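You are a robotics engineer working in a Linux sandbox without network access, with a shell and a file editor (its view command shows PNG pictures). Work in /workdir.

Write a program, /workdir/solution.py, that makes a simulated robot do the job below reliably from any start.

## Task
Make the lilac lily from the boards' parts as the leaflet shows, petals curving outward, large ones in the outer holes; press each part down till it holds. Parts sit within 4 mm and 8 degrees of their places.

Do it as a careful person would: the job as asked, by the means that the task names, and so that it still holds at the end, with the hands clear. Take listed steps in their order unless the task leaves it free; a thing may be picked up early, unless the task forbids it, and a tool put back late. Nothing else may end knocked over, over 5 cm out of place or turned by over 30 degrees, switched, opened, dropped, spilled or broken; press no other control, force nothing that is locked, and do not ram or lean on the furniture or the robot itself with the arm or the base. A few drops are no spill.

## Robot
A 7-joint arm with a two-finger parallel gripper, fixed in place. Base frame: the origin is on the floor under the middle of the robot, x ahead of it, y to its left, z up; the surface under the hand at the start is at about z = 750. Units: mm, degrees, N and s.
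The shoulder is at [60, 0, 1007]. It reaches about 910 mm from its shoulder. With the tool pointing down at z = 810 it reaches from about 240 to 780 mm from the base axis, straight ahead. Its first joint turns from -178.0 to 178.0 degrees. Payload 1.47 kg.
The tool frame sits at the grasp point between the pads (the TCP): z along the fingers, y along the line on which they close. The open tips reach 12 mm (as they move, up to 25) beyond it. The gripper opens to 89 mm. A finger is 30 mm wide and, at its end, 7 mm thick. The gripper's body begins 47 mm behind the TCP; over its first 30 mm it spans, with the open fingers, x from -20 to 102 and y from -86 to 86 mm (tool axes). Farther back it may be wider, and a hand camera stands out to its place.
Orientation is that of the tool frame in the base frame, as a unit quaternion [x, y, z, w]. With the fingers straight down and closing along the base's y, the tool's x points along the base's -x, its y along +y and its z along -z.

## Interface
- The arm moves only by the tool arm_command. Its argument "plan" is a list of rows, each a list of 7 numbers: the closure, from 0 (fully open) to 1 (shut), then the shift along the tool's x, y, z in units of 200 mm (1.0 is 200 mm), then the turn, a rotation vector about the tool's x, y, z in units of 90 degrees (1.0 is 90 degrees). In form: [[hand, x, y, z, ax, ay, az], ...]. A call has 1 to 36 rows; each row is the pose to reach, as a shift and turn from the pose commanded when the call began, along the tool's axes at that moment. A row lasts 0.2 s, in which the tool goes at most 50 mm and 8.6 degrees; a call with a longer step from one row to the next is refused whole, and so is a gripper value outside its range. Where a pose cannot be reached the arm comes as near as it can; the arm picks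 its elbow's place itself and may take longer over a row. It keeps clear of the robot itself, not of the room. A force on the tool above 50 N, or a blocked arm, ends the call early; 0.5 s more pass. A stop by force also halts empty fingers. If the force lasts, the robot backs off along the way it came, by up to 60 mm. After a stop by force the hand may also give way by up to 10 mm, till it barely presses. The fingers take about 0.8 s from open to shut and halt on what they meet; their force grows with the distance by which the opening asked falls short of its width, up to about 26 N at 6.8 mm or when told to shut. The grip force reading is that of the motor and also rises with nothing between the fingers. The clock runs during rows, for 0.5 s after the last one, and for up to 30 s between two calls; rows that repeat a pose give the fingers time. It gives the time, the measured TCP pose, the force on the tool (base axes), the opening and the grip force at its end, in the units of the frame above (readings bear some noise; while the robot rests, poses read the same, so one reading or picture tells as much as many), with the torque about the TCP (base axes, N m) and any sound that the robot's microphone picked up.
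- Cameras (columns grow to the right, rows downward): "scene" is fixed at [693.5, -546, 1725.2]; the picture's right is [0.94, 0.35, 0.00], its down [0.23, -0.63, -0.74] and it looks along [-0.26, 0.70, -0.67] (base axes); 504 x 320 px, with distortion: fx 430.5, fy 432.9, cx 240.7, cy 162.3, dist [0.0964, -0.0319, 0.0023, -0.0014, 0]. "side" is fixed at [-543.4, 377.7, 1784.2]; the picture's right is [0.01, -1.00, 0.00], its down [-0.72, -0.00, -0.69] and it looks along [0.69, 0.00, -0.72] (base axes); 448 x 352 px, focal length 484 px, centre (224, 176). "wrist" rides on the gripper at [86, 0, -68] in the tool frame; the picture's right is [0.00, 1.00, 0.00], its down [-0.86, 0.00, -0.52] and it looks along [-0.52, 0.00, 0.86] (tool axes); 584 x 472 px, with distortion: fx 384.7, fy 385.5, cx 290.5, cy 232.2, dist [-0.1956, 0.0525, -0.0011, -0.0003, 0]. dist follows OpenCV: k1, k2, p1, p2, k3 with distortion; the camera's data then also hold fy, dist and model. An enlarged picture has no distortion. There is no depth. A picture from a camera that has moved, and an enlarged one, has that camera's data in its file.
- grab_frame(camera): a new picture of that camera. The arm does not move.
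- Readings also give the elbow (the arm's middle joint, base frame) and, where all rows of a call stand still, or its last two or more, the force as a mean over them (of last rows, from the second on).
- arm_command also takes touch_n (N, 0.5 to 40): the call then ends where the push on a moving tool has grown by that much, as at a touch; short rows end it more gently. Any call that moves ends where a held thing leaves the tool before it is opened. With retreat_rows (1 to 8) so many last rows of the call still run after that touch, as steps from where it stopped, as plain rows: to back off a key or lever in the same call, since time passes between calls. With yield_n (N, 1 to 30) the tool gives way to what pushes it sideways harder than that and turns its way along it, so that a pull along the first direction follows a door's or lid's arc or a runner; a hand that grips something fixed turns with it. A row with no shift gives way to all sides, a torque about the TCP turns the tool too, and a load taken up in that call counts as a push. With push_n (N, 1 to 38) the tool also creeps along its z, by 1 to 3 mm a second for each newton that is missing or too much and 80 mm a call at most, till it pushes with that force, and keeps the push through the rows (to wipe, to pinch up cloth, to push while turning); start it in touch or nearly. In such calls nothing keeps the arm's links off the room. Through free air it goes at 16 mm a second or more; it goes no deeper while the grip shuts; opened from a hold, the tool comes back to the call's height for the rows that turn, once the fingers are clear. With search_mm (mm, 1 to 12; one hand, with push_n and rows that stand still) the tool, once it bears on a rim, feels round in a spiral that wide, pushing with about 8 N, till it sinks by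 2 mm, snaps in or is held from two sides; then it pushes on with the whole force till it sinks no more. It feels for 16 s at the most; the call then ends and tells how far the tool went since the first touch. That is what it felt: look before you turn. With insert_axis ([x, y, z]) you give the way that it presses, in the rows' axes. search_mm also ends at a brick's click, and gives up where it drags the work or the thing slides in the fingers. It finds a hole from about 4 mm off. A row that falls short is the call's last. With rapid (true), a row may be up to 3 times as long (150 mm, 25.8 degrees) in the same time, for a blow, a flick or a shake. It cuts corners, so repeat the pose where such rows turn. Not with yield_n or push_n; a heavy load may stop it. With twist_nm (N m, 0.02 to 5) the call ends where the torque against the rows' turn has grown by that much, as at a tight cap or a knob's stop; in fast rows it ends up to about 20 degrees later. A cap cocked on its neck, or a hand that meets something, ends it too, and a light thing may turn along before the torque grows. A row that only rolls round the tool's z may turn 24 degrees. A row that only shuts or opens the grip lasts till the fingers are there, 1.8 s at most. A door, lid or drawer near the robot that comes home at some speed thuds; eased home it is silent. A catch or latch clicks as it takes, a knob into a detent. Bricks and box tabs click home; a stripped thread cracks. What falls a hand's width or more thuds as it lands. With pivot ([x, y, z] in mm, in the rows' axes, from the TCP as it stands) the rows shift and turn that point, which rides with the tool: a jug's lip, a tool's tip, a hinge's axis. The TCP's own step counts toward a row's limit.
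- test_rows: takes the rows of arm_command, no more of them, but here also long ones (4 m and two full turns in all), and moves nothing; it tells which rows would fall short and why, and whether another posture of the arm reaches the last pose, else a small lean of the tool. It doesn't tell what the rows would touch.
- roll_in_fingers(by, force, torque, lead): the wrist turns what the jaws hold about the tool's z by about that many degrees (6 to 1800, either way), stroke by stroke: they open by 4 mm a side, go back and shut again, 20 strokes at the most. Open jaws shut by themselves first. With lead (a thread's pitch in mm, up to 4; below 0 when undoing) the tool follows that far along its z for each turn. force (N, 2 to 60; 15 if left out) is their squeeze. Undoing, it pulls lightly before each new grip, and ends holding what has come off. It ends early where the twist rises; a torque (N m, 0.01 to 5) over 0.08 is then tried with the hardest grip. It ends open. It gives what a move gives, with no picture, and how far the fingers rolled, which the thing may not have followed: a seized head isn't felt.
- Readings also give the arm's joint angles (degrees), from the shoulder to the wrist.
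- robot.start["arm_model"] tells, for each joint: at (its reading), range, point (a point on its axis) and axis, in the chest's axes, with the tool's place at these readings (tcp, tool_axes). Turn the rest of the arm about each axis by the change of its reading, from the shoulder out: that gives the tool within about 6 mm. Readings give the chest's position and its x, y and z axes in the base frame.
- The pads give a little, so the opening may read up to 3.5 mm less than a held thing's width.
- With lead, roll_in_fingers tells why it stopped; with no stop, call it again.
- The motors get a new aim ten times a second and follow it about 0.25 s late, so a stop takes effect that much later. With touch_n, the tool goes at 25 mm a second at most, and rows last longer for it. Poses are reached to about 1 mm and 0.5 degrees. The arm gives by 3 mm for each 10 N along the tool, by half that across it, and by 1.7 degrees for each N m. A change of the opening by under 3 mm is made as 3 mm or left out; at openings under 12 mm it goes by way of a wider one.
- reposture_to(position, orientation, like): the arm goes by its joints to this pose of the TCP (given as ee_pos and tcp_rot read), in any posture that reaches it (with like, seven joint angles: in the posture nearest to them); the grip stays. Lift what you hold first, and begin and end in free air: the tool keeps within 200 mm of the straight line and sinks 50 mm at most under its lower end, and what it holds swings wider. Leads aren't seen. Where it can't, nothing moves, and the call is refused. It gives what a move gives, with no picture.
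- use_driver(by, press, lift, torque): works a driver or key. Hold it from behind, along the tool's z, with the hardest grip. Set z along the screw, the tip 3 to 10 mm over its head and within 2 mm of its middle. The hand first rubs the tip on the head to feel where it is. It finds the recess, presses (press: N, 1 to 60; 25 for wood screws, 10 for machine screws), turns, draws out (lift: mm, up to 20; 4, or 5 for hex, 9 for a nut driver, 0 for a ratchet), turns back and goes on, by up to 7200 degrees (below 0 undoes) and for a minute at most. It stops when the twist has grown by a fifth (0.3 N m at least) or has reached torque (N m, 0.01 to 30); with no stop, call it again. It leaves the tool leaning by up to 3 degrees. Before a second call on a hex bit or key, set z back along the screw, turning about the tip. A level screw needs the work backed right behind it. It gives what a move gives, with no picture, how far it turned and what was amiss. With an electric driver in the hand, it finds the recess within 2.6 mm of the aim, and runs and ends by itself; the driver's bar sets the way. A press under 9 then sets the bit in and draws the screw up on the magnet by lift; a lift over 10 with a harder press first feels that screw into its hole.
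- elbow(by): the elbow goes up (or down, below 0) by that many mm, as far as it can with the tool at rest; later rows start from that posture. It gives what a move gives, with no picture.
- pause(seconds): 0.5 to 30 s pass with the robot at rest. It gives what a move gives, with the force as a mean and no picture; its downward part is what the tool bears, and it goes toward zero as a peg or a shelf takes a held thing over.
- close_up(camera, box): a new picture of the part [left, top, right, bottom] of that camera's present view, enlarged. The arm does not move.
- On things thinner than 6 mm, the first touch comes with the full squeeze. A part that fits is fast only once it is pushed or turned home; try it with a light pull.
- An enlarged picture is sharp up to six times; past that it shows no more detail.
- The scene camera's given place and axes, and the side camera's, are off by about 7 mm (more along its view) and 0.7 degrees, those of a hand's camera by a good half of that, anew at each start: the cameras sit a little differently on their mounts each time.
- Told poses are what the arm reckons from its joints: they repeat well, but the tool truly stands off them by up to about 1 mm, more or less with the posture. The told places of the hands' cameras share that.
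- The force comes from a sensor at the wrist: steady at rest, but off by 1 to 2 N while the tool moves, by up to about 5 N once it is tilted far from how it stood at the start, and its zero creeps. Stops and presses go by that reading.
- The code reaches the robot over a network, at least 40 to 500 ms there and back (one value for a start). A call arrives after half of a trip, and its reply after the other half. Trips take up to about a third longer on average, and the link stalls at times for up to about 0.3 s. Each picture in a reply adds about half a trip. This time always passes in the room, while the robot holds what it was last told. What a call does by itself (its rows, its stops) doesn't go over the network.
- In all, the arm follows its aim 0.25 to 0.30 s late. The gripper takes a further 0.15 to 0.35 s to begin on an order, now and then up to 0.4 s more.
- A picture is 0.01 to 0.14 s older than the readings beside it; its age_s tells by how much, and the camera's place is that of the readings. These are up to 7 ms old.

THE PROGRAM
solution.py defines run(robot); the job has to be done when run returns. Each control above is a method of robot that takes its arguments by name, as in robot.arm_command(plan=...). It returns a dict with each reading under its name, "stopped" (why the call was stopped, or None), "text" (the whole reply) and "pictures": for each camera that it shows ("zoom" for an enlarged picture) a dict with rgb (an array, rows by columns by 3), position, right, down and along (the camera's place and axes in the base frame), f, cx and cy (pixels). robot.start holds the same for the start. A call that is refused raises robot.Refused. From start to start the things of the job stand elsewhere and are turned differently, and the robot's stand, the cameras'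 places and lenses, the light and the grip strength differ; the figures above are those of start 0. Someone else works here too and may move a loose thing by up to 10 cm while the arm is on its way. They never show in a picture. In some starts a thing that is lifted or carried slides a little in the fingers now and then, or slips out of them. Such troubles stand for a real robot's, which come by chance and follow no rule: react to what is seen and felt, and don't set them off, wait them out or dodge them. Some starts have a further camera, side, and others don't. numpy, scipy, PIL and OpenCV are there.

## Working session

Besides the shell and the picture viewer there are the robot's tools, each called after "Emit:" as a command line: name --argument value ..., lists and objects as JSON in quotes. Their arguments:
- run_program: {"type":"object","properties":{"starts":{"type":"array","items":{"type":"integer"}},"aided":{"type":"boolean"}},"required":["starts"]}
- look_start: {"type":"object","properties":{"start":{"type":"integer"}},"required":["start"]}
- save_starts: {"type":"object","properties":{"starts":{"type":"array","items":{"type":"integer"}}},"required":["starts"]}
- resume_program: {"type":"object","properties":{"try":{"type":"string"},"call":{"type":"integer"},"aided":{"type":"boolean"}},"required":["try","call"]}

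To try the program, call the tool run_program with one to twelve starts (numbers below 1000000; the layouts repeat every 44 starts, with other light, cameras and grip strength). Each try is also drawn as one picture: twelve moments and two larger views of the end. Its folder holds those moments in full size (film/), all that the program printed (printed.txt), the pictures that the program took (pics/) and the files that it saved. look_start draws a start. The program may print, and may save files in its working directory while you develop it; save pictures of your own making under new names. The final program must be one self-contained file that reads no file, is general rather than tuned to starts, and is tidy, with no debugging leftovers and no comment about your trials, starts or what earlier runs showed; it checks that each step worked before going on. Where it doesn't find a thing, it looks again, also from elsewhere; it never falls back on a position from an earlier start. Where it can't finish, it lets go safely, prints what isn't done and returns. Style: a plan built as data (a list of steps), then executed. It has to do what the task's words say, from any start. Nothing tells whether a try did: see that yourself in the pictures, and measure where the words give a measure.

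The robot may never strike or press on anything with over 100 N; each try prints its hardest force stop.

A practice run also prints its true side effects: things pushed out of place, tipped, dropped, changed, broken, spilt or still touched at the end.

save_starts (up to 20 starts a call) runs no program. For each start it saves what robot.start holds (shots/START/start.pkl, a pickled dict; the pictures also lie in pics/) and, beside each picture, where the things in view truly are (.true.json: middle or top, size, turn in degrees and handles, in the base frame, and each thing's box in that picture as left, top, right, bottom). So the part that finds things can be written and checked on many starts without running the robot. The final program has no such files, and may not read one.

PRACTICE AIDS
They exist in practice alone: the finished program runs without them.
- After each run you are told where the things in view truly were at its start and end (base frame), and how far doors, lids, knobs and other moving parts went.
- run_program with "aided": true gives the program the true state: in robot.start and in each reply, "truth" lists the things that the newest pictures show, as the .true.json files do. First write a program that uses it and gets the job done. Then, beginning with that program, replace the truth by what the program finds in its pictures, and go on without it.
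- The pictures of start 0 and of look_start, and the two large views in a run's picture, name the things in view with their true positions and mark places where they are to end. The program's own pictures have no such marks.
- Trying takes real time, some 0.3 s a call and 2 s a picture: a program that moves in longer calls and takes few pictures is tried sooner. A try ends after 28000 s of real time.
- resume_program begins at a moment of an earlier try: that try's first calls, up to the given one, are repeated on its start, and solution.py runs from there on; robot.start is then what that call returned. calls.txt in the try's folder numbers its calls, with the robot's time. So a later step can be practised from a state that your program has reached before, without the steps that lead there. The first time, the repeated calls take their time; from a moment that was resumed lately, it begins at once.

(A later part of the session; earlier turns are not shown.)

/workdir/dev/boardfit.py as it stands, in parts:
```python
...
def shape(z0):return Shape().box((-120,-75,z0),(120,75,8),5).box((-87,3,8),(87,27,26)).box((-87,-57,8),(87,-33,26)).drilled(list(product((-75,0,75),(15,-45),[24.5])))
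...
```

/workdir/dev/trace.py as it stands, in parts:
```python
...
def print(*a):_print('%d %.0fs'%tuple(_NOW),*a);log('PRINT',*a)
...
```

Emit:
run_program --starts '[311204,528713,640157,274930,903418,157662,719085,386541,842279,61833,995106,453370]' --aided false

```text
start 311204: the program ran to its end; ended at 1148 s after 787 calls; force stops 0; side effects: none; picture: runs/054_start311204/film.png
truly, at the start (base frame, mm): iron stem holder middle [539.0, -149.0, 775.0], turned -128.0 degrees; green leaf pair middle [457.0, -445.0, 770.0], turned -93.0 degrees; large lily petal middle [428.0, 275.0, 757.0], turned 125.0 degrees; large lily petal middle [559.0, 47.0, 757.0], turned 15.0 degrees; large lily petal middle [429.0, 0.0, 760.0], turned 2.0 degrees; small lily petal middle [314.0, 48.0, 758.0], turned 162.0 degrees; small lily petal middle [306.0, 227.0, 753.0], turned 81.0 degrees; small lily petal middle [300.0, -79.0, 753.0], turned -36.0 degrees; taped lily stem middle [468.0, -308.0, 828.0], turned -87.0 degrees; green lily calyx middle [356.0, -573.0, 769.0], turned -68.0 degrees; white lily stamen bunch middle [403.0, -468.0, 811.0], turned -87.0 degrees; petal board middle [385.0, 90.0, 763.0], turned -90.0 degrees; lily leaflet middle [787.0, -41.0, 926.0], turned -89.0 degrees
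truly, at the end (base frame, mm): iron stem holder middle [539.0, -149.0, 775.0], turned -128.0 degrees; green leaf pair middle [539.0, -148.0, 857.0], turned -30.0 degrees; large lily petal middle [588.0, -145.0, 955.0], turned -86.0 degrees; large lily petal middle [517.0, -192.0, 955.0], turned 153.0 degrees; large lily petal middle [512.0, -108.0, 955.0], turned 34.0 degrees; small lily petal middle [512.0, -150.0, 961.0], turned 94.0 degrees; small lily petal middle [551.0, -124.0, 961.0], turned -25.0 degrees; small lily petal middle [554.0, -171.0, 961.0], turned -147.0 degrees; taped lily stem middle [539.0, -149.0, 840.0], turned -125.0 degrees; green lily calyx middle [539.0, -149.0, 915.0], turned -87.0 degrees; white lily stamen bunch middle [539.0, -149.0, 970.0], turned -93.0 degrees; lily leaflet middle [809.0, -38.0, 926.0], turned -80.0 degrees; petal board middle [384.0, 88.0, 763.0], turned -90.0 degrees
truly, parts that move: glue gun trigger turns from 0 (shut) to 22 (open) degrees: -0 at the start, -0 to -0 on the way, -0 at the end
stem: it is not in the fingers
The lily is complete.

start 528713: the program ran to its end; ended at 1218 s after 1010 calls; force stops 0; side effects: none; picture: runs/054_start528713/film.png
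truly, at the start (base frame, mm): iron stem holder middle [466.0, -249.0, 775.0], turned -10.0 degrees; green leaf pair middle [525.0, -527.0, 770.0], turned -131.0 degrees; large lily petal middle [440.0, 84.0, 796.0], turned -85.0 degrees; large lily petal middle [446.0, 9.0, 796.0], turned -85.0 degrees; large lily petal middle [409.0, -56.0, 765.0], turned 14.0 degrees; small lily petal middle [388.0, 199.0, 753.0], turned 51.0 degrees; small lily petal middle [295.0, 43.0, 768.0], turned -166.0 degrees; small lily petal middle [289.0, 2.0, 753.0], turned -158.0 degrees; taped lily stem middle [506.0, -414.0, 828.0], turned -93.0 degrees; green lily calyx middle [399.0, -512.0, 777.0], turned 69.0 degrees; white lily stamen bunch middle [424.0, -566.0, 811.0], turned -93.0 degrees; petal board middle [398.0, 5.0, 763.0], turned -85.0 degrees; lily leaflet middle [701.0, -112.0, 926.0], turned -89.0 degrees; green floral tape roll middle [560.0, 295.0, 756.0], turned -90.0 degrees
truly, at the end (base frame, mm): iron stem holder middle [466.0, -249.0, 775.0], turned -10.0 degrees; green leaf pair middle [466.0, -250.0, 857.0], turned -109.0 degrees; large lily petal middle [475.0, -297.0, 955.0], turned -169.0 degrees; large lily petal middle [503.0, -218.0, 955.0], turned -50.0 degrees; large lily petal middle [420.0, -234.0, 955.0], turned 72.0 degrees; small lily petal middle [461.0, -222.0, 961.0], turned 9.0 degrees; small lily petal middle [445.0, -267.0, 961.0], turned 131.0 degrees; small lily petal middle [492.0, -258.0, 961.0], turned -109.0 degrees; taped lily stem middle [466.0, -249.0, 840.0], turned -92.0 degrees; green lily calyx middle [466.0, -249.0, 915.0], turned 71.0 degrees; white lily stamen bunch middle [466.0, -249.0, 970.0], turned -106.0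 degrees; lily leaflet middle [701.0, -112.0, 926.0], turned -89.0 degrees; stem board middle [466.0, -497.0, 768.0], turned -92.0 degrees
truly, parts that move: glue gun switch turns from -12 (shut) to 12 (open) degrees: 12 at the start, 12 to 12 on the way, 12 at the end; glue gun trigger turns from 0 (shut) to 22 (open) degrees: -0 at the start, -0 to -0 on the way, -0 at the end
large petal: it has turned in the fingers
large petal: it is not in the fingers
small petal: it has turned in the fingers
small petal: it is not in the fingers
The lily is complete.

start 640157: the program ran to its end; ended at 933 s after 730 calls; force stops 0; side effects: none; picture: runs/054_start640157/film.png
truly, at the start (base frame, mm): iron stem holder middle [588.0, 317.0, 775.0], turned -131.0 degrees; green leaf pair middle [524.0, 173.0, 762.0], turned -123.0 degrees; large lily petal middle [258.0, 564.0, 762.0], turned -160.0 degrees; large lily petal middle [378.0, 464.0, 757.0], turned 71.0 degrees; large lily petal middle [413.0, 434.0, 757.0], turned -141.0 degrees; small lily petal middle [155.0, 477.0, 753.0], turned 149.0 degrees; small lily petal middle [289.0, 281.0, 753.0], turned -112.0 degrees; small lily petal middle [200.0, 352.0, 753.0], turned 48.0 degrees; taped lily stem middle [660.0, 177.0, 828.0], turned -53.0 degrees; green lily calyx middle [568.0, 1.0, 769.0], turned -118.0 degrees; white lily stamen bunch middle [695.0, 8.0, 811.0], turned -53.0 degrees; petal board middle [279.0, 407.0, 763.0], turned -45.0 degrees
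truly, at the end (base frame, mm): iron stem holder middle [588.0, 317.0, 775.0], turned -131.0 degrees; green leaf pair middle [588.0, 316.0, 857.0], turned -123.0 degrees; large lily petal middle [545.0, 295.0, 955.0], turned 117.0 degrees; large lily petal middle [629.0, 290.0, 955.0], turned -124.0 degrees; large lily petal middle [590.0, 365.0, 955.0], turned -3.0 degrees; small lily petal middle [565.0, 331.0, 961.0], turned 57.0 degrees; small lily petal middle [586.0, 290.0, 961.0], turned 176.0 degrees; small lily petal middle [612.0, 329.0, 961.0], turned -65.0 degrees; taped lily stem middle [588.0, 317.0, 840.0], turned -50.0 degrees; green lily calyx middle [588.0, 317.0, 915.0], turned -123.0 degrees; white lily stamen bunch middle [588.0, 317.0, 970.0], turned -12.0 degrees; petal board middle [281.0, 409.0, 763.0], turned -45.0 degrees; lily leaflet middle [632.0, 562.0, 926.0], turned -42.0 degrees
The lily is complete.

start 274930: the program ran to its end; ended at 1091 s after 778 calls; force stops 0; side effects: none; picture: runs/054_start274930/film.png
truly, at the start (base frame, mm): iron stem holder middle [612.0, 268.0, 775.0], turned -9.0 degrees; green leaf pair middle [598.0, 86.0, 762.0], turned -58.0 degrees; large lily petal middle [208.0, 451.0, 760.0], turned -54.0 degrees; large lily petal middle [164.0, 379.0, 757.0], turned -146.0 degrees; large lily petal middle [473.0, 338.0, 757.0], turned 11.0 degrees; small lily petal middle [268.0, 275.0, 755.0], turned 35.0 degrees; small lily petal middle [370.0, 400.0, 761.0], turned -145.0 degrees; small lily petal middle [394.0, 257.0, 769.0], turned 8.0 degrees; taped lily stem middle [682.0, 121.0, 828.0], turned -34.0 degrees; green lily calyx middle [836.0, -5.0, 777.0],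 turned -60.0 degrees; white lily stamen bunch middle [772.0, -27.0, 811.0], turned -34.0 degrees; petal board middle [312.0, 374.0, 763.0], turned -52.0 degrees
truly, at the end (base frame, mm): iron stem holder middle [612.0, 269.0, 775.0], turned -9.0 degrees; green leaf pair middle [612.0, 269.0, 857.0], turned -61.0 degrees; large lily petal middle [653.0, 243.0, 955.0], turned -121.0 degrees; large lily petal middle [612.0, 317.0, 955.0], turned 0.0 degrees; large lily petal middle [569.0, 246.0, 955.0], turned 117.0 degrees; small lily petal middle [611.0, 241.0, 961.0], turned 177.0 degrees; small lily petal middle [636.0, 281.0, 961.0], turned -63.0 degrees; small lily petal middle [588.0, 283.0, 961.0], turned 59.0 degrees; taped lily stem middle [612.0, 269.0, 840.0], turned -27.0 degrees; green lily calyx middle [612.0, 269.0, 915.0], turned -2.0 degrees; white lily stamen bunch middle [612.0, 269.0, 970.0], turned -15.0 degrees; stem board middle [736.0, 45.0, 768.0], turned -34.0 degrees
truly, parts that move: glue gun trigger turns from 0 (shut) to 22 (open) degrees: -0 at the start, -0 to -0 on the way, -0 at the end; glue gun switch turns from -12 (shut) to 12 (open) degrees: 12 at the start, 12 to 12 on the way, 12 at the end
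leaf pair: the arm was stopped on its way
small petal: it is not in the fingers
The lily is complete.

start 903418: the program ran to its end; ended at 1124 s after 732 calls; force stops 0; side effects: none; picture: runs/054_start903418/film.png
truly, at the start (base frame, mm): iron stem holder middle [528.0, -27.0, 775.0], turned -157.0 degrees; green leaf pair middle [386.0, -431.0, 762.0], turned -168.0 degrees; large lily petal middle [486.0, 374.0, 757.0], turned 139.0 degrees; large lily petal middle [348.0, 269.0, 770.0], turned 10.0 degrees; large lily petal middle [414.0, 212.0, 765.0], turned -43.0 degrees; small lily petal middle [326.0, 391.0, 758.0], turned -85.0 degrees; small lily petal middle [282.0, 195.0, 755.0], turned -1.0 degrees; small lily petal middle [333.0, 72.0, 753.0], turned -96.0 degrees; taped lily stem middle [468.0, -158.0, 828.0], turned -87.0 degrees; green lily calyx middle [367.0, -114.0, 769.0], turned 172.0 degrees; white lily stamen bunch middle [402.0, -318.0, 811.0], turned -87.0 degrees; stem board middle [439.0, -246.0, 768.0], turned -87.0 degrees; tan rubber band middle [651.0, -401.0, 751.0]; white stamen bunch middle [699.0, -377.0, 757.0], turned -90.0 degrees; green stem wire middle [688.0, -431.0, 751.0], turned -90.0 degrees
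truly, at the end (base frame, mm): iron stem holder middle [528.0, -27.0, 775.0], turned -157.0 degrees; green leaf pair middle [528.0, -27.0, 857.0], turned -177.0 degrees; large lily petal middle [571.0, -50.0, 955.0], turned -118.0 degrees; large lily petal middle [525.0, 22.0, 955.0], turned 3.0 degrees; large lily petal middle [486.0, -52.0, 955.0], turned 119.0 degrees; small lily petal middle [550.0, -12.0, 961.0], turned -54.0 degrees; small lily petal middle [504.0, -15.0, 961.0], turned 63.0 degrees; small lily petal middle [530.0, -54.0, 961.0], turned -176.0 degrees; taped lily stem middle [528.0, -27.0, 840.0], turned -37.0 degrees; green lily calyx middle [528.0, -27.0, 915.0], turned 123.0 degrees; white lily stamen bunch middle [528.0, -27.0, 970.0], turned -98.0 degrees; lily leaflet middle [773.0, 98.0, 926.0], turned -88.0 degrees
truly, parts that move: glue gun trigger turns from 0 (shut) to 22 (open) degrees: -0 at the start, -0 to -0 on the way, -0 at the end; glue gun switch turns from -12 (shut) to 12 (open) degrees: 12 at the start, 12 to 12 on the way, 12 at the end
large petal: it did not find the hole
The lily is complete.

start 157662: the program ran to its end; ended at 753 s after 716 calls; force stops 0; side effects: none; picture: runs/054_start157662/film.png
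truly, at the start (base frame, mm): iron stem holder middle [528.0, -27.0, 775.0], turned -157.0 degrees; green leaf pair middle [386.0, -430.0, 762.0], turned -168.0 degrees; large lily petal middle [486.0, 374.0, 757.0], turned 139.0 degrees; large lily petal middle [348.0, 269.0, 770.0], turned 10.0 degrees; large lily petal middle [414.0, 212.0, 765.0], turned -43.0 degrees; small lily petal middle [326.0, 391.0, 758.0], turned -85.0 degrees; small lily petal middle [282.0, 195.0, 755.0], turned -1.0 degrees; small lily petal middle [333.0, 72.0, 753.0], turned -96.0 degrees; taped lily stem middle [468.0, -158.0, 828.0], turned -87.0 degrees; green lily calyx middle [367.0, -114.0, 769.0], turned 172.0 degrees; white lily stamen bunch middle [402.0, -318.0, 811.0], turned -87.0 degrees; petal board middle [371.0, 274.0, 763.0], turned -77.0 degrees; green floral tape roll middle [560.0, 495.0, 756.0], turned -90.0 degrees; spare glue stick middle [525.0, 620.0, 753.0], turned -86.0 degrees; pliers middle [598.0, 598.0, 758.0], turned -80.0 degrees; pink pipe cleaner flower middle [658.0, 330.0, 769.0], turned -84.0 degrees
truly, at the end (base frame, mm): iron stem holder middle [528.0, -27.0, 775.0], turned -157.0 degrees; green leaf pair middle [528.0, -27.0, 857.0], turned -75.0 degrees; large lily petal middle [541.0, 20.0, 955.0], turned -16.0 degrees; large lily petal middle [481.0, -40.0, 955.0], turned 106.0 degrees; large lily petal middle [563.0, -61.0, 955.0], turned -134.0 degrees; small lily petal middle [509.0, -8.0, 961.0], turned 45.0 degrees; small lily petal middle [520.0, -53.0, 961.0], turned 163.0 degrees; small lily petal middle [554.0, -19.0, 961.0], turned -74.0 degrees; taped lily stem middle [528.0, -27.0, 840.0], turned -152.0 degrees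; green lily calyx middle [528.0, -27.0, 915.0], turned 105.0 degrees; white lily stamen bunch middle [528.0, -27.0, 970.0], turned -94.0 degrees; lily leaflet middle [773.0, 98.0, 926.0], turned -88.0 degrees; stem board middle [439.0, -246.0, 768.0], turned -87.0 degrees
truly, parts that move: glue gun trigger turns from 0 (shut) to 22 (open) degrees: -0 at the start, -0 to -0 on the way, -0 at the end
small petal: it was not where it had been seen
The lily is complete.

start 719085: the program ran to its end; ended at 1052 s after 751 calls; force stops 0; side effects: none; picture: runs/054_start719085/film.png
truly, at the start (base frame, mm): iron stem holder middle [539.0, 45.0, 775.0], turned -65.0 degrees; green leaf pair middle [622.0, -213.0, 770.0], turned -131.0 degrees; large lily petal middle [547.0, 361.0, 760.0], turned 44.0 degrees; large lily petal middle [393.0, 477.0, 757.0], turned -65.0 degrees; large lily petal middle [606.0, 254.0, 777.0], turned -1.0 degrees; small lily petal middle [397.0, 368.0, 753.0], turned 168.0 degrees; small lily petal middle [412.0, 271.0, 759.0], turned -135.0 degrees; small lily petal middle [395.0, 182.0, 753.0], turned -154.0 degrees; taped lily stem middle [622.0, -132.0, 828.0], turned -98.0 degrees; green lily calyx middle [432.0, -356.0, 769.0], turned 99.0 degrees; white lily stamen bunch middle [526.0, -276.0, 811.0], turned -98.0 degrees; petal board middle [485.0, 290.0, 763.0], turned -90.0 degrees
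truly, at the end (base frame, mm): iron stem holder middle [539.0, 45.0, 775.0], turned -65.0 degrees; green leaf pair middle [539.0, 46.0, 857.0], turned -89.0 degrees; large lily petal middle [563.0, 88.0, 955.0], turned -29.0 degrees; large lily petal middle [564.0, 3.0, 955.0], turned -150.0 degrees; large lily petal middle [490.0, 44.0, 955.0], turned 91.0 degrees; small lily petal middle [566.0, 46.0, 961.0], turned -90.0 degrees; small lily petal middle [526.0, 22.0, 961.0], turned 150.0 degrees; small lily petal middle [525.0, 69.0, 961.0], turned 31.0 degrees; taped lily stem middle [539.0, 45.0, 840.0], turned -103.0 degrees; green lily calyx middle [539.0, 45.0, 915.0], turned 91.0 degrees; white lily stamen bunch middle [539.0, 45.0, 970.0], turned -58.0 degrees; lily leaflet middle [836.0, 149.0, 926.0], turned -96.0 degrees; stem board middle [576.0, -212.0, 768.0], turned -98.0 degrees
truly, parts that move: glue gun switch turns from -12 (shut) to 12 (open) degrees: 12 at the start, 12 to 12 on the way, 12 at the end; glue gun trigger turns from 0 (shut) to 22 (open) degrees: -0 at the start, -0 to -0 on the way, -0 at the end
large petal: it was not where it had been seen
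small petal: its seat has been moved
The lily is complete.

start 386541: the program ran to its end; ended at 823 s after 763 calls; force stops 0; side effects: none; picture: runs/054_start386541/film.png
truly, at the start (base frame, mm): iron stem holder middle [588.0, 317.0, 775.0], turned -131.0 degrees; green leaf pair middle [524.0, 173.0, 762.0], turned -123.0 degrees; large lily petal middle [258.0, 564.0, 762.0], turned -160.0 degrees; large lily petal middle [378.0, 464.0, 757.0], turned 71.0 degrees; large lily petal middle [413.0, 434.0, 757.0], turned -141.0 degrees; small lily petal middle [155.0, 477.0, 753.0], turned 149.0 degrees; small lily petal middle [289.0, 281.0, 753.0], turned -112.0 degrees; small lily petal middle [200.0, 352.0, 753.0], turned 48.0 degrees; taped lily stem middle [660.0, 177.0, 828.0], turned -53.0 degrees; green lily calyx middle [568.0, 1.0, 769.0], turned -118.0 degrees; white lily stamen bunch middle [695.0, 8.0, 811.0], turned -53.0 degrees; petal board middle [279.0, 407.0, 763.0], turned -45.0 degrees; lily leaflet middle [632.0, 562.0, 926.0], turned -42.0 degrees
truly, at the end (base frame, mm): iron stem holder middle [588.0, 317.0, 775.0], turned -130.0 degrees; green leaf pair middle [588.0, 317.0, 857.0], turned -123.0 degrees; large lily petal middle [592.0, 365.0, 955.0], turned -6.0 degrees; large lily petal middle [544.0, 295.0, 955.0], turned 116.0 degrees; large lily petal middle [629.0, 290.0, 955.0], turned -124.0 degrees; small lily petal middle [565.0, 331.0, 961.0], turned 58.0 degrees; small lily petal middle [586.0, 290.0, 961.0], turned 176.0 degrees; small lily petal middle [612.0, 329.0, 961.0], turned -63.0 degrees; taped lily stem middle [588.0, 317.0, 840.0], turned -43.0 degrees; green lily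 calyx middle [588.0, 317.0, 915.0], turned -123.0 degrees; white lily stamen bunch middle [588.0, 317.0, 970.0], turned 1.0 degrees; petal board middle [285.0, 403.0, 763.0], turned -44.0 degrees; lily leaflet middle [632.0, 562.0, 926.0], turned -42.0 degrees
leaf pair: it is not in the fingers
The lily is complete.

start 842279: the program ran to its end; ended at 872 s after 787 calls; force stops 0; side effects: none; picture: runs/054_start842279/film.png
truly, at the start (base frame, mm): iron stem holder middle [558.0, 378.0, 775.0], turned 134.0 degrees; green leaf pair middle [654.0, 55.0, 762.0], turned 48.0 degrees; large lily petal middle [248.0, 503.0, 789.0], turned 30.0 degrees; large lily petal middle [405.0, 539.0, 757.0], turned 108.0 degrees; large lily petal middle [432.0, 413.0, 757.0], turned 5.0 degrees; small lily petal middle [162.0, 499.0, 757.0], turned 139.0 degrees; small lily petal middle [247.0, 627.0, 754.0], turned -47.0 degrees; small lily petal middle [263.0, 389.0, 762.0], turned -113.0 degrees; taped lily stem middle [636.0, 214.0, 828.0], turned -31.0 degrees; green lily calyx middle [569.0, 160.0, 777.0], turned 127.0 degrees; white lily stamen bunch middle [733.0, 71.0, 811.0], turned -31.0 degrees; petal board middle [279.0, 477.0, 763.0], turned -45.0 degrees
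truly, at the end (base frame, mm): iron stem holder middle [558.0, 378.0, 775.0], turned 134.0 degrees; green leaf pair middle [559.0, 379.0, 857.0], turned 43.0 degrees; large lily petal middle [592.0, 343.0, 955.0], turned -136.0 degrees; large lily petal middle [573.0, 425.0, 955.0], turned -18.0 degrees; large lily petal middle [511.0, 368.0, 955.0], turned 102.0 degrees; small lily petal middle [540.0, 398.0, 961.0], turned 43.0 degrees; small lily petal middle [551.0, 352.0, 961.0], turned 163.0 degrees; small lily petal middle [585.0, 384.0, 961.0], turned -76.0 degrees; taped lily stem middle [558.0, 378.0, 840.0], turned -26.0 degrees; green lily calyx middle [558.0, 378.0, 915.0], turned 103.0 degrees; white lily stamen bunch middle [558.0, 378.0, 970.0], turned 14.0 degrees; stem board middle [693.0, 142.0, 768.0], turned -30.0 degrees
truly, parts that move: glue gun trigger turns from 0 (shut) to 22 (open) degrees: -0 at the start, -0 to -0 on the way, -0 at the end
The lily is complete.

start 61833: the program ran to its end; ended at 1480 s after 1291 calls; force stops 0; side effects: none; picture: runs/054_start61833/film.png
truly, at the start (base frame, mm): iron stem holder middle [533.0, 323.0, 775.0], turned -33.0 degrees; green leaf pair middle [696.0, 111.0, 770.0], turned 78.0 degrees; large lily petal middle [211.0, 475.0, 774.0], turned 123.0 degrees; large lily petal middle [281.0, 467.0, 796.0], turned -46.0 degrees; large lily petal middle [340.0, 433.0, 765.0], turned -116.0 degrees; small lily petal middle [134.0, 447.0, 763.0], turned -103.0 degrees; small lily petal middle [382.0, 351.0, 753.0], turned -39.0 degrees; small lily petal middle [268.0, 328.0, 757.0], turned -127.0 degrees; taped lily stem middle [612.0, 134.0, 828.0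], turned -40.0 degrees; green lily calyx middle [512.0, 118.0, 773.0], turned -132.0 degrees; white lily stamen bunch middle [683.0, -24.0, 811.0], turned -40.0 degrees; petal board middle [246.0, 434.0, 763.0], turned -46.0 degrees
truly, at the end (base frame, mm): iron stem holder middle [539.0, 328.0, 775.0], turned -41.0 degrees; green leaf pair middle [539.0, 328.0, 857.0], turned 67.0 degrees; large lily petal middle [532.0, 376.0, 955.0], turned 8.0 degrees; large lily petal middle [584.0, 310.0, 955.0], turned -111.0 degrees; large lily petal middle [500.0, 297.0, 955.0], turned 128.0 degrees; small lily petal middle [543.0, 301.0, 961.0], turned -172.0 degrees; small lily petal middle [513.0, 337.0, 961.0], turned 69.0 degrees; small lily petal middle [560.0, 345.0, 961.0], turned -50.0 degrees; taped lily stem middle [539.0, 328.0, 840.0], turned -48.0 degrees; green lily calyx middle [539.0, 328.0, 915.0], turned -112.0 degrees; white lily stamen bunch middle [539.0, 328.0, 970.0], turned -42.0 degrees; lily leaflet middle [613.0, 546.0, 926.0], turned -47.0 degrees; petal board middle [269.0, 439.0, 763.0], turned -43.0 degrees
large petal: it did not snap in
large petal: it has turned in the fingers
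large petal: it did not snap in
large petal: it has turned in the fingers
small petal: it has turned in the fingers
small petal: it has turned in the fingers
small petal: it has turned in the fingers
small petal: it was not where it had been seen
small petal: it has turned in the fingers
small petal: it has turned in the fingers
The lily is complete.

start 995106: the program ran to its end; ended at 1481 s after 876 calls; force stops 0; side effects: none; picture: runs/054_start995106/film.png
truly, at the start (base frame, mm): iron stem holder middle [452.0, 334.0, 775.0], turned 82.0 degrees; green leaf pair middle [636.0, 104.0, 770.0], turned 79.0 degrees; large lily petal middle [202.0, 473.0, 765.0], turned 68.0 degrees; large lily petal middle [277.0, 488.0, 760.0], turned -143.0 degrees; large lily petal middle [317.0, 417.0, 766.0], turned 4.0 degrees; small lily petal middle [212.0, 303.0, 753.0], turned 59.0 degrees; small lily petal middle [127.0, 392.0, 757.0], turned -171.0 degrees; small lily petal middle [280.0, 289.0, 753.0], turned -70.0 degrees; taped lily stem middle [513.0, 201.0, 828.0], turned -48.0 degrees; green lily calyx middle [457.0, 150.0, 777.0], turned -155.0 degrees; white lily stamen bunch middle [562.0, 35.0, 811.0], turned -48.0 degrees; stem board middle [546.0, 114.0, 768.0], turned -48.0 degrees
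truly, at the end (base frame, mm): iron stem holder middle [452.0, 335.0, 775.0], turned 82.0 degrees; green leaf pair middle [453.0, 335.0, 857.0], turned 76.0 degrees; large lily petal middle [500.0, 324.0, 955.0], turned -101.0 degrees; large lily petal middle [438.0, 381.0, 955.0], turned 16.0 degrees; large lily petal middle [419.0, 299.0, 955.0], turned 137.0 degrees; small lily petal middle [471.0, 354.0, 961.0], turned -43.0 degrees; small lily petal middle [459.0, 308.0, 961.0], turned -168.0 degrees; small lily petal middle [426.0, 341.0, 961.0], turned 76.0 degrees; taped lily stem middle [452.0, 335.0, 840.0], turned -42.0 degrees; green lily calyx middle [452.0, 335.0, 915.0], turned -103.0 degrees; white lily stamen bunch middle [452.0, 335.0, 970.0], turned 8.0 degrees; petal board middle [224.0, 410.0, 763.0], turned -36.0 degrees; lily leaflet middle [552.0, 629.0, 926.0], turned -44.0 degrees
truly, parts that move: glue gun trigger turns from 0 (shut) to 22 (open) degrees: -0 at the start, -0 to -0 on the way, -0 at the end
large petal: it did not find the hole
large petal: it did not find the hole
The lily is complete.

start 453370: the program ran to its end; ended at 1069 s after 743 calls; force stops 0; side effects: none; picture: runs/054_start453370/film.png
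truly, at the start (base frame, mm): iron stem holder middle [419.0, 416.0, 775.0], turned 74.0 degrees; green leaf pair middle [556.0, 165.0, 770.0], turned 46.0 degrees; large lily petal middle [150.0, 637.0, 761.0], turned 45.0 degrees; large lily petal middle [203.0, 376.0, 757.0], turned -104.0 degrees; large lily petal middle [89.0, 476.0, 759.0], turned -99.0 degrees; small lily petal middle [22.0, 598.0, 753.0], turned 147.0 degrees; small lily petal middle [236.0, 537.0, 761.0], turned -117.0 degrees; small lily petal middle [50.0, 496.0, 757.0], turned 71.0 degrees; taped lily stem middle [509.0, 225.0, 828.0], turned -21.0 degrees; green lily calyx middle [439.0, 179.0, 769.0], turned -147.0 degrees; white lily stamen bunch middle [629.0, 101.0, 811.0], turned -21.0 degrees; petal board middle [159.0, 521.0, 763.0], turned -38.0 degrees; green floral tape roll middle [116.0, 817.0, 756.0], turned -45.0 degrees
truly, at the end (base frame, mm): iron stem holder middle [419.0, 416.0, 775.0], turned 74.0 degrees; green leaf pair middle [420.0, 416.0, 857.0], turned 59.0 degrees; large lily petal middle [461.0, 390.0, 955.0], turned -121.0 degrees; large lily petal middle [377.0, 391.0, 955.0], turned 120.0 degrees; large lily petal middle [420.0, 464.0, 955.0], turned -1.0 degrees; small lily petal middle [443.0, 429.0, 961.0], turned -62.0 degrees; small lily petal middle [396.0, 429.0, 961.0], turned 60.0 degrees; small lily petal middle [418.0, 389.0, 961.0], turned 177.0 degrees; taped lily stem middle [419.0, 416.0, 840.0], turned -19.0 degrees; green lily calyx middle [419.0, 416.0, 915.0], turned 119.0 degrees; white lily stamen bunch middle [419.0, 416.0, 970.0], turned -30.0 degrees; lily leaflet middle [530.0, 655.0, 926.0], turned -47.0 degrees
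truly, parts that move: glue gun trigger turns from 0 (shut) to 22 (open) degrees: -0 at the start, -0 to -0 on the way, -0 at the end
The lily is complete.
```

```bash
cd /workdir && cp solution.py final054.py && ls runs/054_start311204 && cat > /tmp/m54.py <<'E'
import numpy as np
D={
311204:((539,-149,-87),[(588,-145,-86),(517,-192,153),(512,-108,34)],[(512,-150,94),(551,-124,-25),(554,-171,-147)]),
528713:((466,-249,71),[(475,-297,-169),(503,-218,-50),(420,-234,72)],[(461,-222,9),(445,-267,131),(492,-258,-109)]),
640157:((588,317,-123),[(545,295,117),(629,290,-124),(590,365,-3)],[(565,331,57),(586,290,176),(612,329,-65)]),
274930:((612,269,-2),[(653,243,-121),(612,317,0),(569,246,117)],[(611,241,177),(636,281,-63),(588,283,59)]),
903418:((528,-27,123),[(571,-50,-118),(525,22,3),(486,-52,119)],[(550,-12,-54),(504,-15,63),(530,-54,-176)]),
157662:((528,-27,105),[(541,20,-16),(481,-40,106),(563,-61,-134)],[(509,-8,45),(520,-53,163),(554,-19,-74)]),
719085:((539,45,91),[(563,88,-29),(564,3,-150),(490,44,91)],[(566,46,-90),(526,22,150),(525,69,31)]),
386541:((588,317,-123),[(592,365,-6),(544,295,116),(629,290,-124)],[(565,331,58),(586,290,176),(612,329,-63)]),
842279:((558,378,103),[(592,343,-136),(573,425,-18),(511,368,102)],[(540,398,43),(551,352,163),(585,384,-76)]),
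61833:((539,328,-112),[(532,376,8),(584,310,-111),(500,297,128)],[(543,301,-172),(513,337,69),(560,345,-50)]),
995106:((452,335,-103),[(500,324,-101),(438,381,16),(419,299,137)],[(471,354,-43),(459,308,-168),(426,341,76)]),
453370:((419,416,119),[(461,390,-121),(377,391,120),(420,464,-1)],[(443,429,-62),(396,429,60),(418,389,177)])}
for s,(c,L,S) in D.items():
    o=[]
    for g,off in((L,0),(S,60)):
        for x,y,a in g:
            e=(a-c[2]-off+60)%120-60
            r=np.hypot(x-c[0],y-c[1]); out=(np.degrees(np.arctan2(y-c[1],x-c[0]))-90-a+180)%360-180
            o.append((e,r,out))
    o=np.array(o);print(s,'yaw err',o[:,0].astype(int),'radius',o[:,1].round(0),'outward dev max',abs(o[:,2]).max().round(1))
E
python /tmp/m54.py; for s in 311204 528713 274930 386541 61833 995106 903418 157662 719085 640157 842279 453370; do echo == $s; grep -n -i -E "thud|crack" runs/054_start$s/calls.txt | head; done; head -5 runs/054_start311204/calls.txt | cut -c1-300
```

```text
calls.txt
film
film.png
pics
printed.txt
solution.py
311204 yaw err [1 0 1 1 2 0] radius [49. 48. 49. 27. 28. 27.] outward dev max 1.9
528713 yaw err [ 0 -1  1 -2  0  0] radius [49. 48. 48. 27. 28. 28.] outward dev max 1.5
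640157 yaw err [ 0 -1  0  0 -1 -2] radius [48. 49. 48. 27. 27. 27.] outward dev max 1.7
274930 yaw err [ 1  2 -1 -1 -1  1] radius [49. 48. 49. 28. 27. 28.] outward dev max 1.4
903418 yaw err [-1  0 -4  3  0  1] radius [49. 49. 49. 27. 27. 27.] outward dev max 1.8
157662 yaw err [-1  1  1  0 -2  1] radius [49. 49. 49. 27. 27. 27.] outward dev max 1.1
719085 yaw err [ 0 -1  0 -1 -1  0] radius [49. 49. 49. 27. 26. 28.] outward dev max 2.1
386541 yaw err [-3 -1 -1  1 -1  0] radius [48. 49. 49. 27. 27. 27.] outward dev max 1.2
842279 yaw err [ 1 -1 -1  0  0  1] radius [49. 49. 48. 27. 27. 28.] outward dev max 1.9
61833 yaw err [0 1 0 0 1 2] radius [49. 48. 50. 27. 28. 27.] outward dev max 1.9
995106 yaw err [ 2 -1  0  0 -5 -1] radius [49. 48. 49. 27. 28. 27.] outward dev max 2.5
453370 yaw err [ 0  1  0 -1  1 -2] radius [49. 49. 48. 27. 26. 27.] outward dev max 0.9
== 311204
== 528713
== 274930
== 386541
== 61833
== 995106
== 903418
== 157662
== 719085
== 640157
== 842279
== 453370
1 2.2 s reposture_to
2 4.4 s reposture_to
3 6.7 s reposture_to
4 7.1 s close_up
5 9.3 s reposture_to
```

View /workdir/runs/054_start311204/film.png

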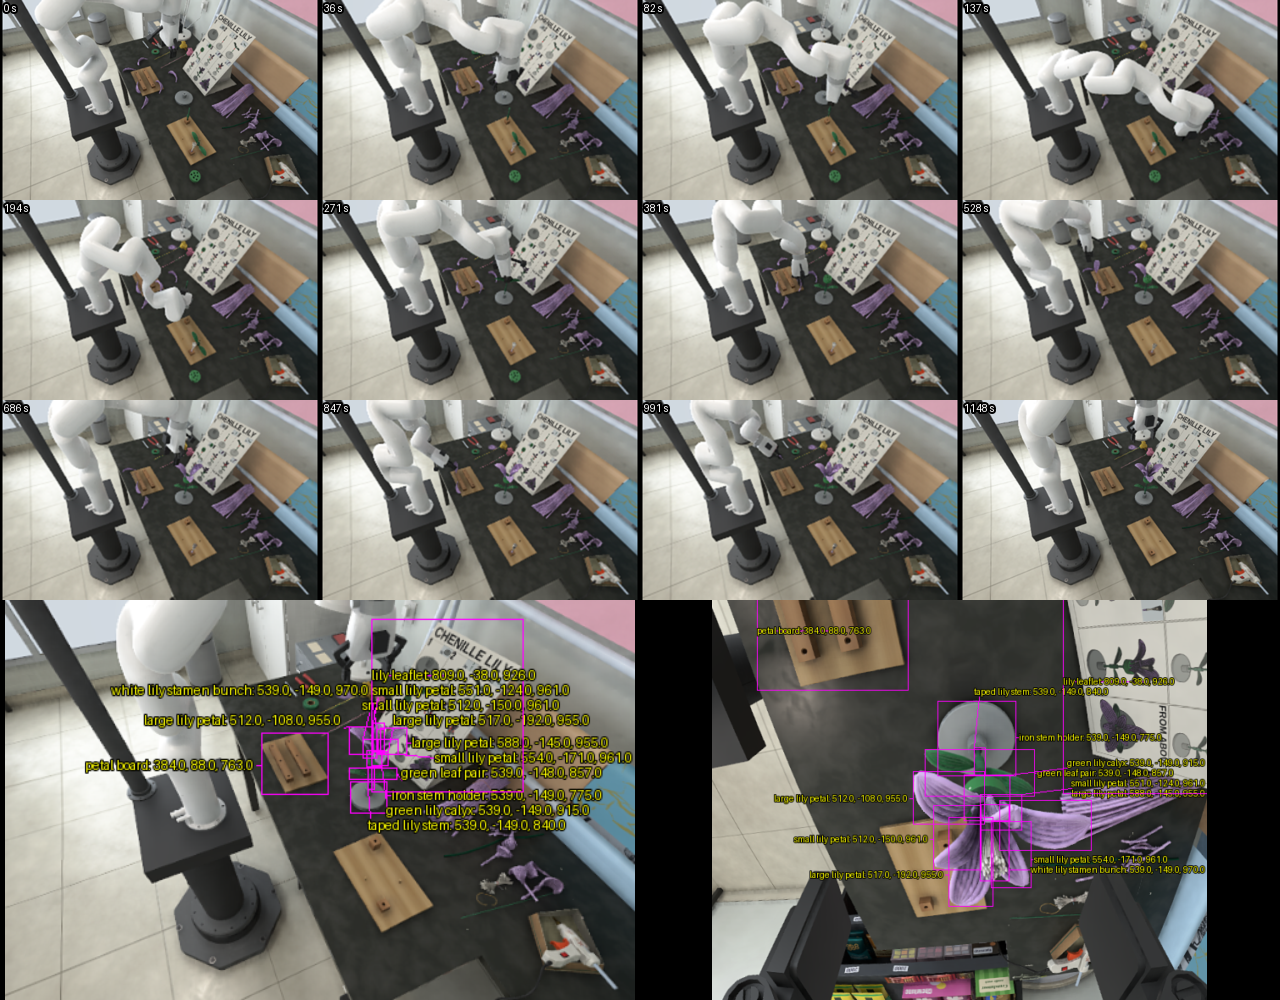

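View /workdir/runs/054_start61833/film.png

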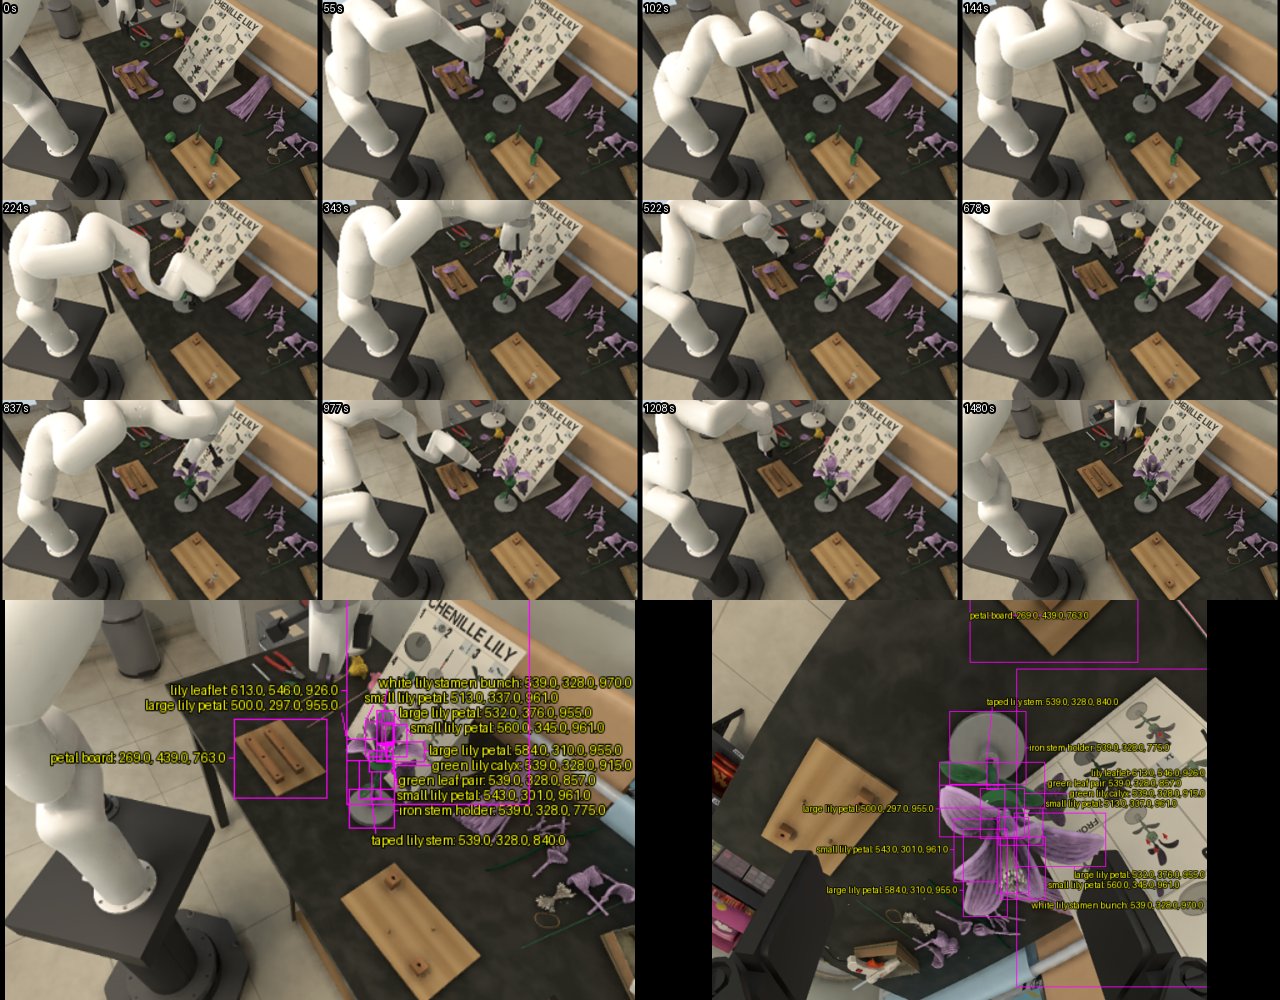

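```bash
cd /workdir && ls runs/054_start311204/film; python - <<'E'
import cv2,glob,numpy as np
fs=sorted(glob.glob('runs/054_start311204/film/*'))
ims=[cv2.imread(f) for f in fs if f.endswith(('png','jpg'))]
print([i.shape for i in ims])
ims=[i for i in ims if i.shape==ims[0].shape][:8]
h,w=ims[0].shape[:2]
c=[cv2.resize(i[0:int(h*.8),int(w*.3):int(w*.95)],None,fx=480/(w*.65),fy=480/(w*.65),interpolation=cv2.INTER_CUBIC) for i in ims]
cv2.imwrite('view/m.png',np.vstack([np.hstack(c[:4]),np.hstack(c[4:8])]))
E
awk '$2>30 && $2<280' runs/054_start311204/calls.txt | awk '{printf "%s:%s:%s ", $1,$2,substr($4,1,3)}'
```

```text
00_0s.png
01_36s.png
02_82s.png
03_137s.png
04_194s.png
05_271s.png
06_381s.png
07_528s.png
08_686s.png
09_847s.png
10_991s.png
11_1148s.png
[(400, 640, 3), (400, 640, 3), (400, 640, 3), (400, 640, 3), (400, 640, 3), (400, 640, 3), (400, 640, 3), (400, 640, 3), (400, 640, 3), (400, 640, 3), (400, 640, 3), (400, 640, 3)]
16:30.9:rep 17:31.3:clo 18:31.9:clo 19:32.5:clo 20:33.1:clo 21:33.8:clo 22:36.5:rep 23:36.9:clo 24:39.2:rep 25:41.2:rep 26:41.6:clo 27:44.0:rep 28:46.2:rep 29:46.8:clo 30:47.4:clo 31:48.0:clo 32:48.6:clo 33:49.3:clo 34:66.0:rep 35:66.4:clo 36:67.0:clo 37:67.8:clo 38:70.0:arm 39:71.3:arm 40:74.1:arm 41:75.8:arm 42:77.4:arm 43:78.9:arm 44:80.8:arm 45:81.2:clo 46:81.8:clo 47:82.4:clo 48:83.1:clo 49:83.7:clo 50:86.2:rep 51:86.6:clo 52:87.2:clo 53:87.8:clo 54:89.8:arm 55:91.8:arm 56:94.0:rep 57:96.6:arm 58:96.9:clo 59:100.4:rep 60:102.5:rep 61:103.0:clo 62:105.3:rep 63:107.3:rep 64:107.7:clo 65:108.3:clo 66:108.9:clo 67:112.9:rep 68:115.0:rep 69:115.4:clo 70:116.0:clo 71:116.6:clo 72:118.8:arm 73:120.2:arm 74:122.9:arm 75:124.6:arm 76:126.2:arm 77:127.7:arm 78:129.7:arm 79:130.1:clo 80:130.7:clo 81:133.5:rep 82:135.0:rep 83:136.9:arm 84:138.6:arm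 85:140.4:arm 86:141.8:arm 87:143.7:arm 88:144.1:clo 89:144.7:clo 90:145.3:clo 91:148.7:rep 92:151.2:rep 93:153.8:rep 94:156.3:rep 95:156.7:clo 96:157.3:clo 97:157.9:clo 98:160.1:arm 99:161.4:arm 100:164.1:arm 101:165.9:arm 102:167.4:arm 103:168.9:arm 104:170.9:arm 105:171.3:clo 106:171.9:clo 107:172.5:clo 108:173.1:clo 109:173.7:clo 110:176.5:rep 111:178.6:rep 112:180.1:rep 113:180.5:clo 114:181.1:clo 115:181.7:clo 116:183.9:arm 117:186.8:arm 118:187.2:clo 119:187.8:clo 120:188.4:clo 121:191.5:arm 122:193.7:arm 123:194.8:arm 124:195.9:arm 125:197.0:arm 126:198.6:arm 127:200.1:arm 128:202.3:arm 129:205.2:rep 130:207.6:rep 131:208.0:clo 132:208.6:clo 133:209.2:clo 134:211.4:arm 135:212.8:arm 136:215.5:arm 137:217.2:arm 138:218.7:arm 139:220.3:arm 140:222.2:arm 141:222.6:clo 142:223.3:clo 143:225.9:rep 144:228.4:arm 145:230.2:arm 146:231.7:arm 147:233.2:arm 148:235.4:arm 149:235.8:clo 150:236.4:clo 151:237.0:clo 152:239.2:rep 153:240.7:rep 154:241.1:clo 155:241.7:clo 156:242.3:clo 157:244.3:arm 158:245.7:arm 159:248.4:arm 160:249.9:arm 161:251.4:arm 162:253.0:arm 163:254.9:arm 164:255.3:clo 165:255.9:clo 166:256.5:clo 167:257.2:clo 168:257.8:clo 169:261.4:rep 170:263.5:rep 171:263.9:clo 172:264.6:clo 173:265.2:clo 174:268.2:arm 175:271.2:arm 176:271.6:clo 177:272.2:clo 178:272.8:clo 179:277.9:arm 180:279.2:arm 
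```

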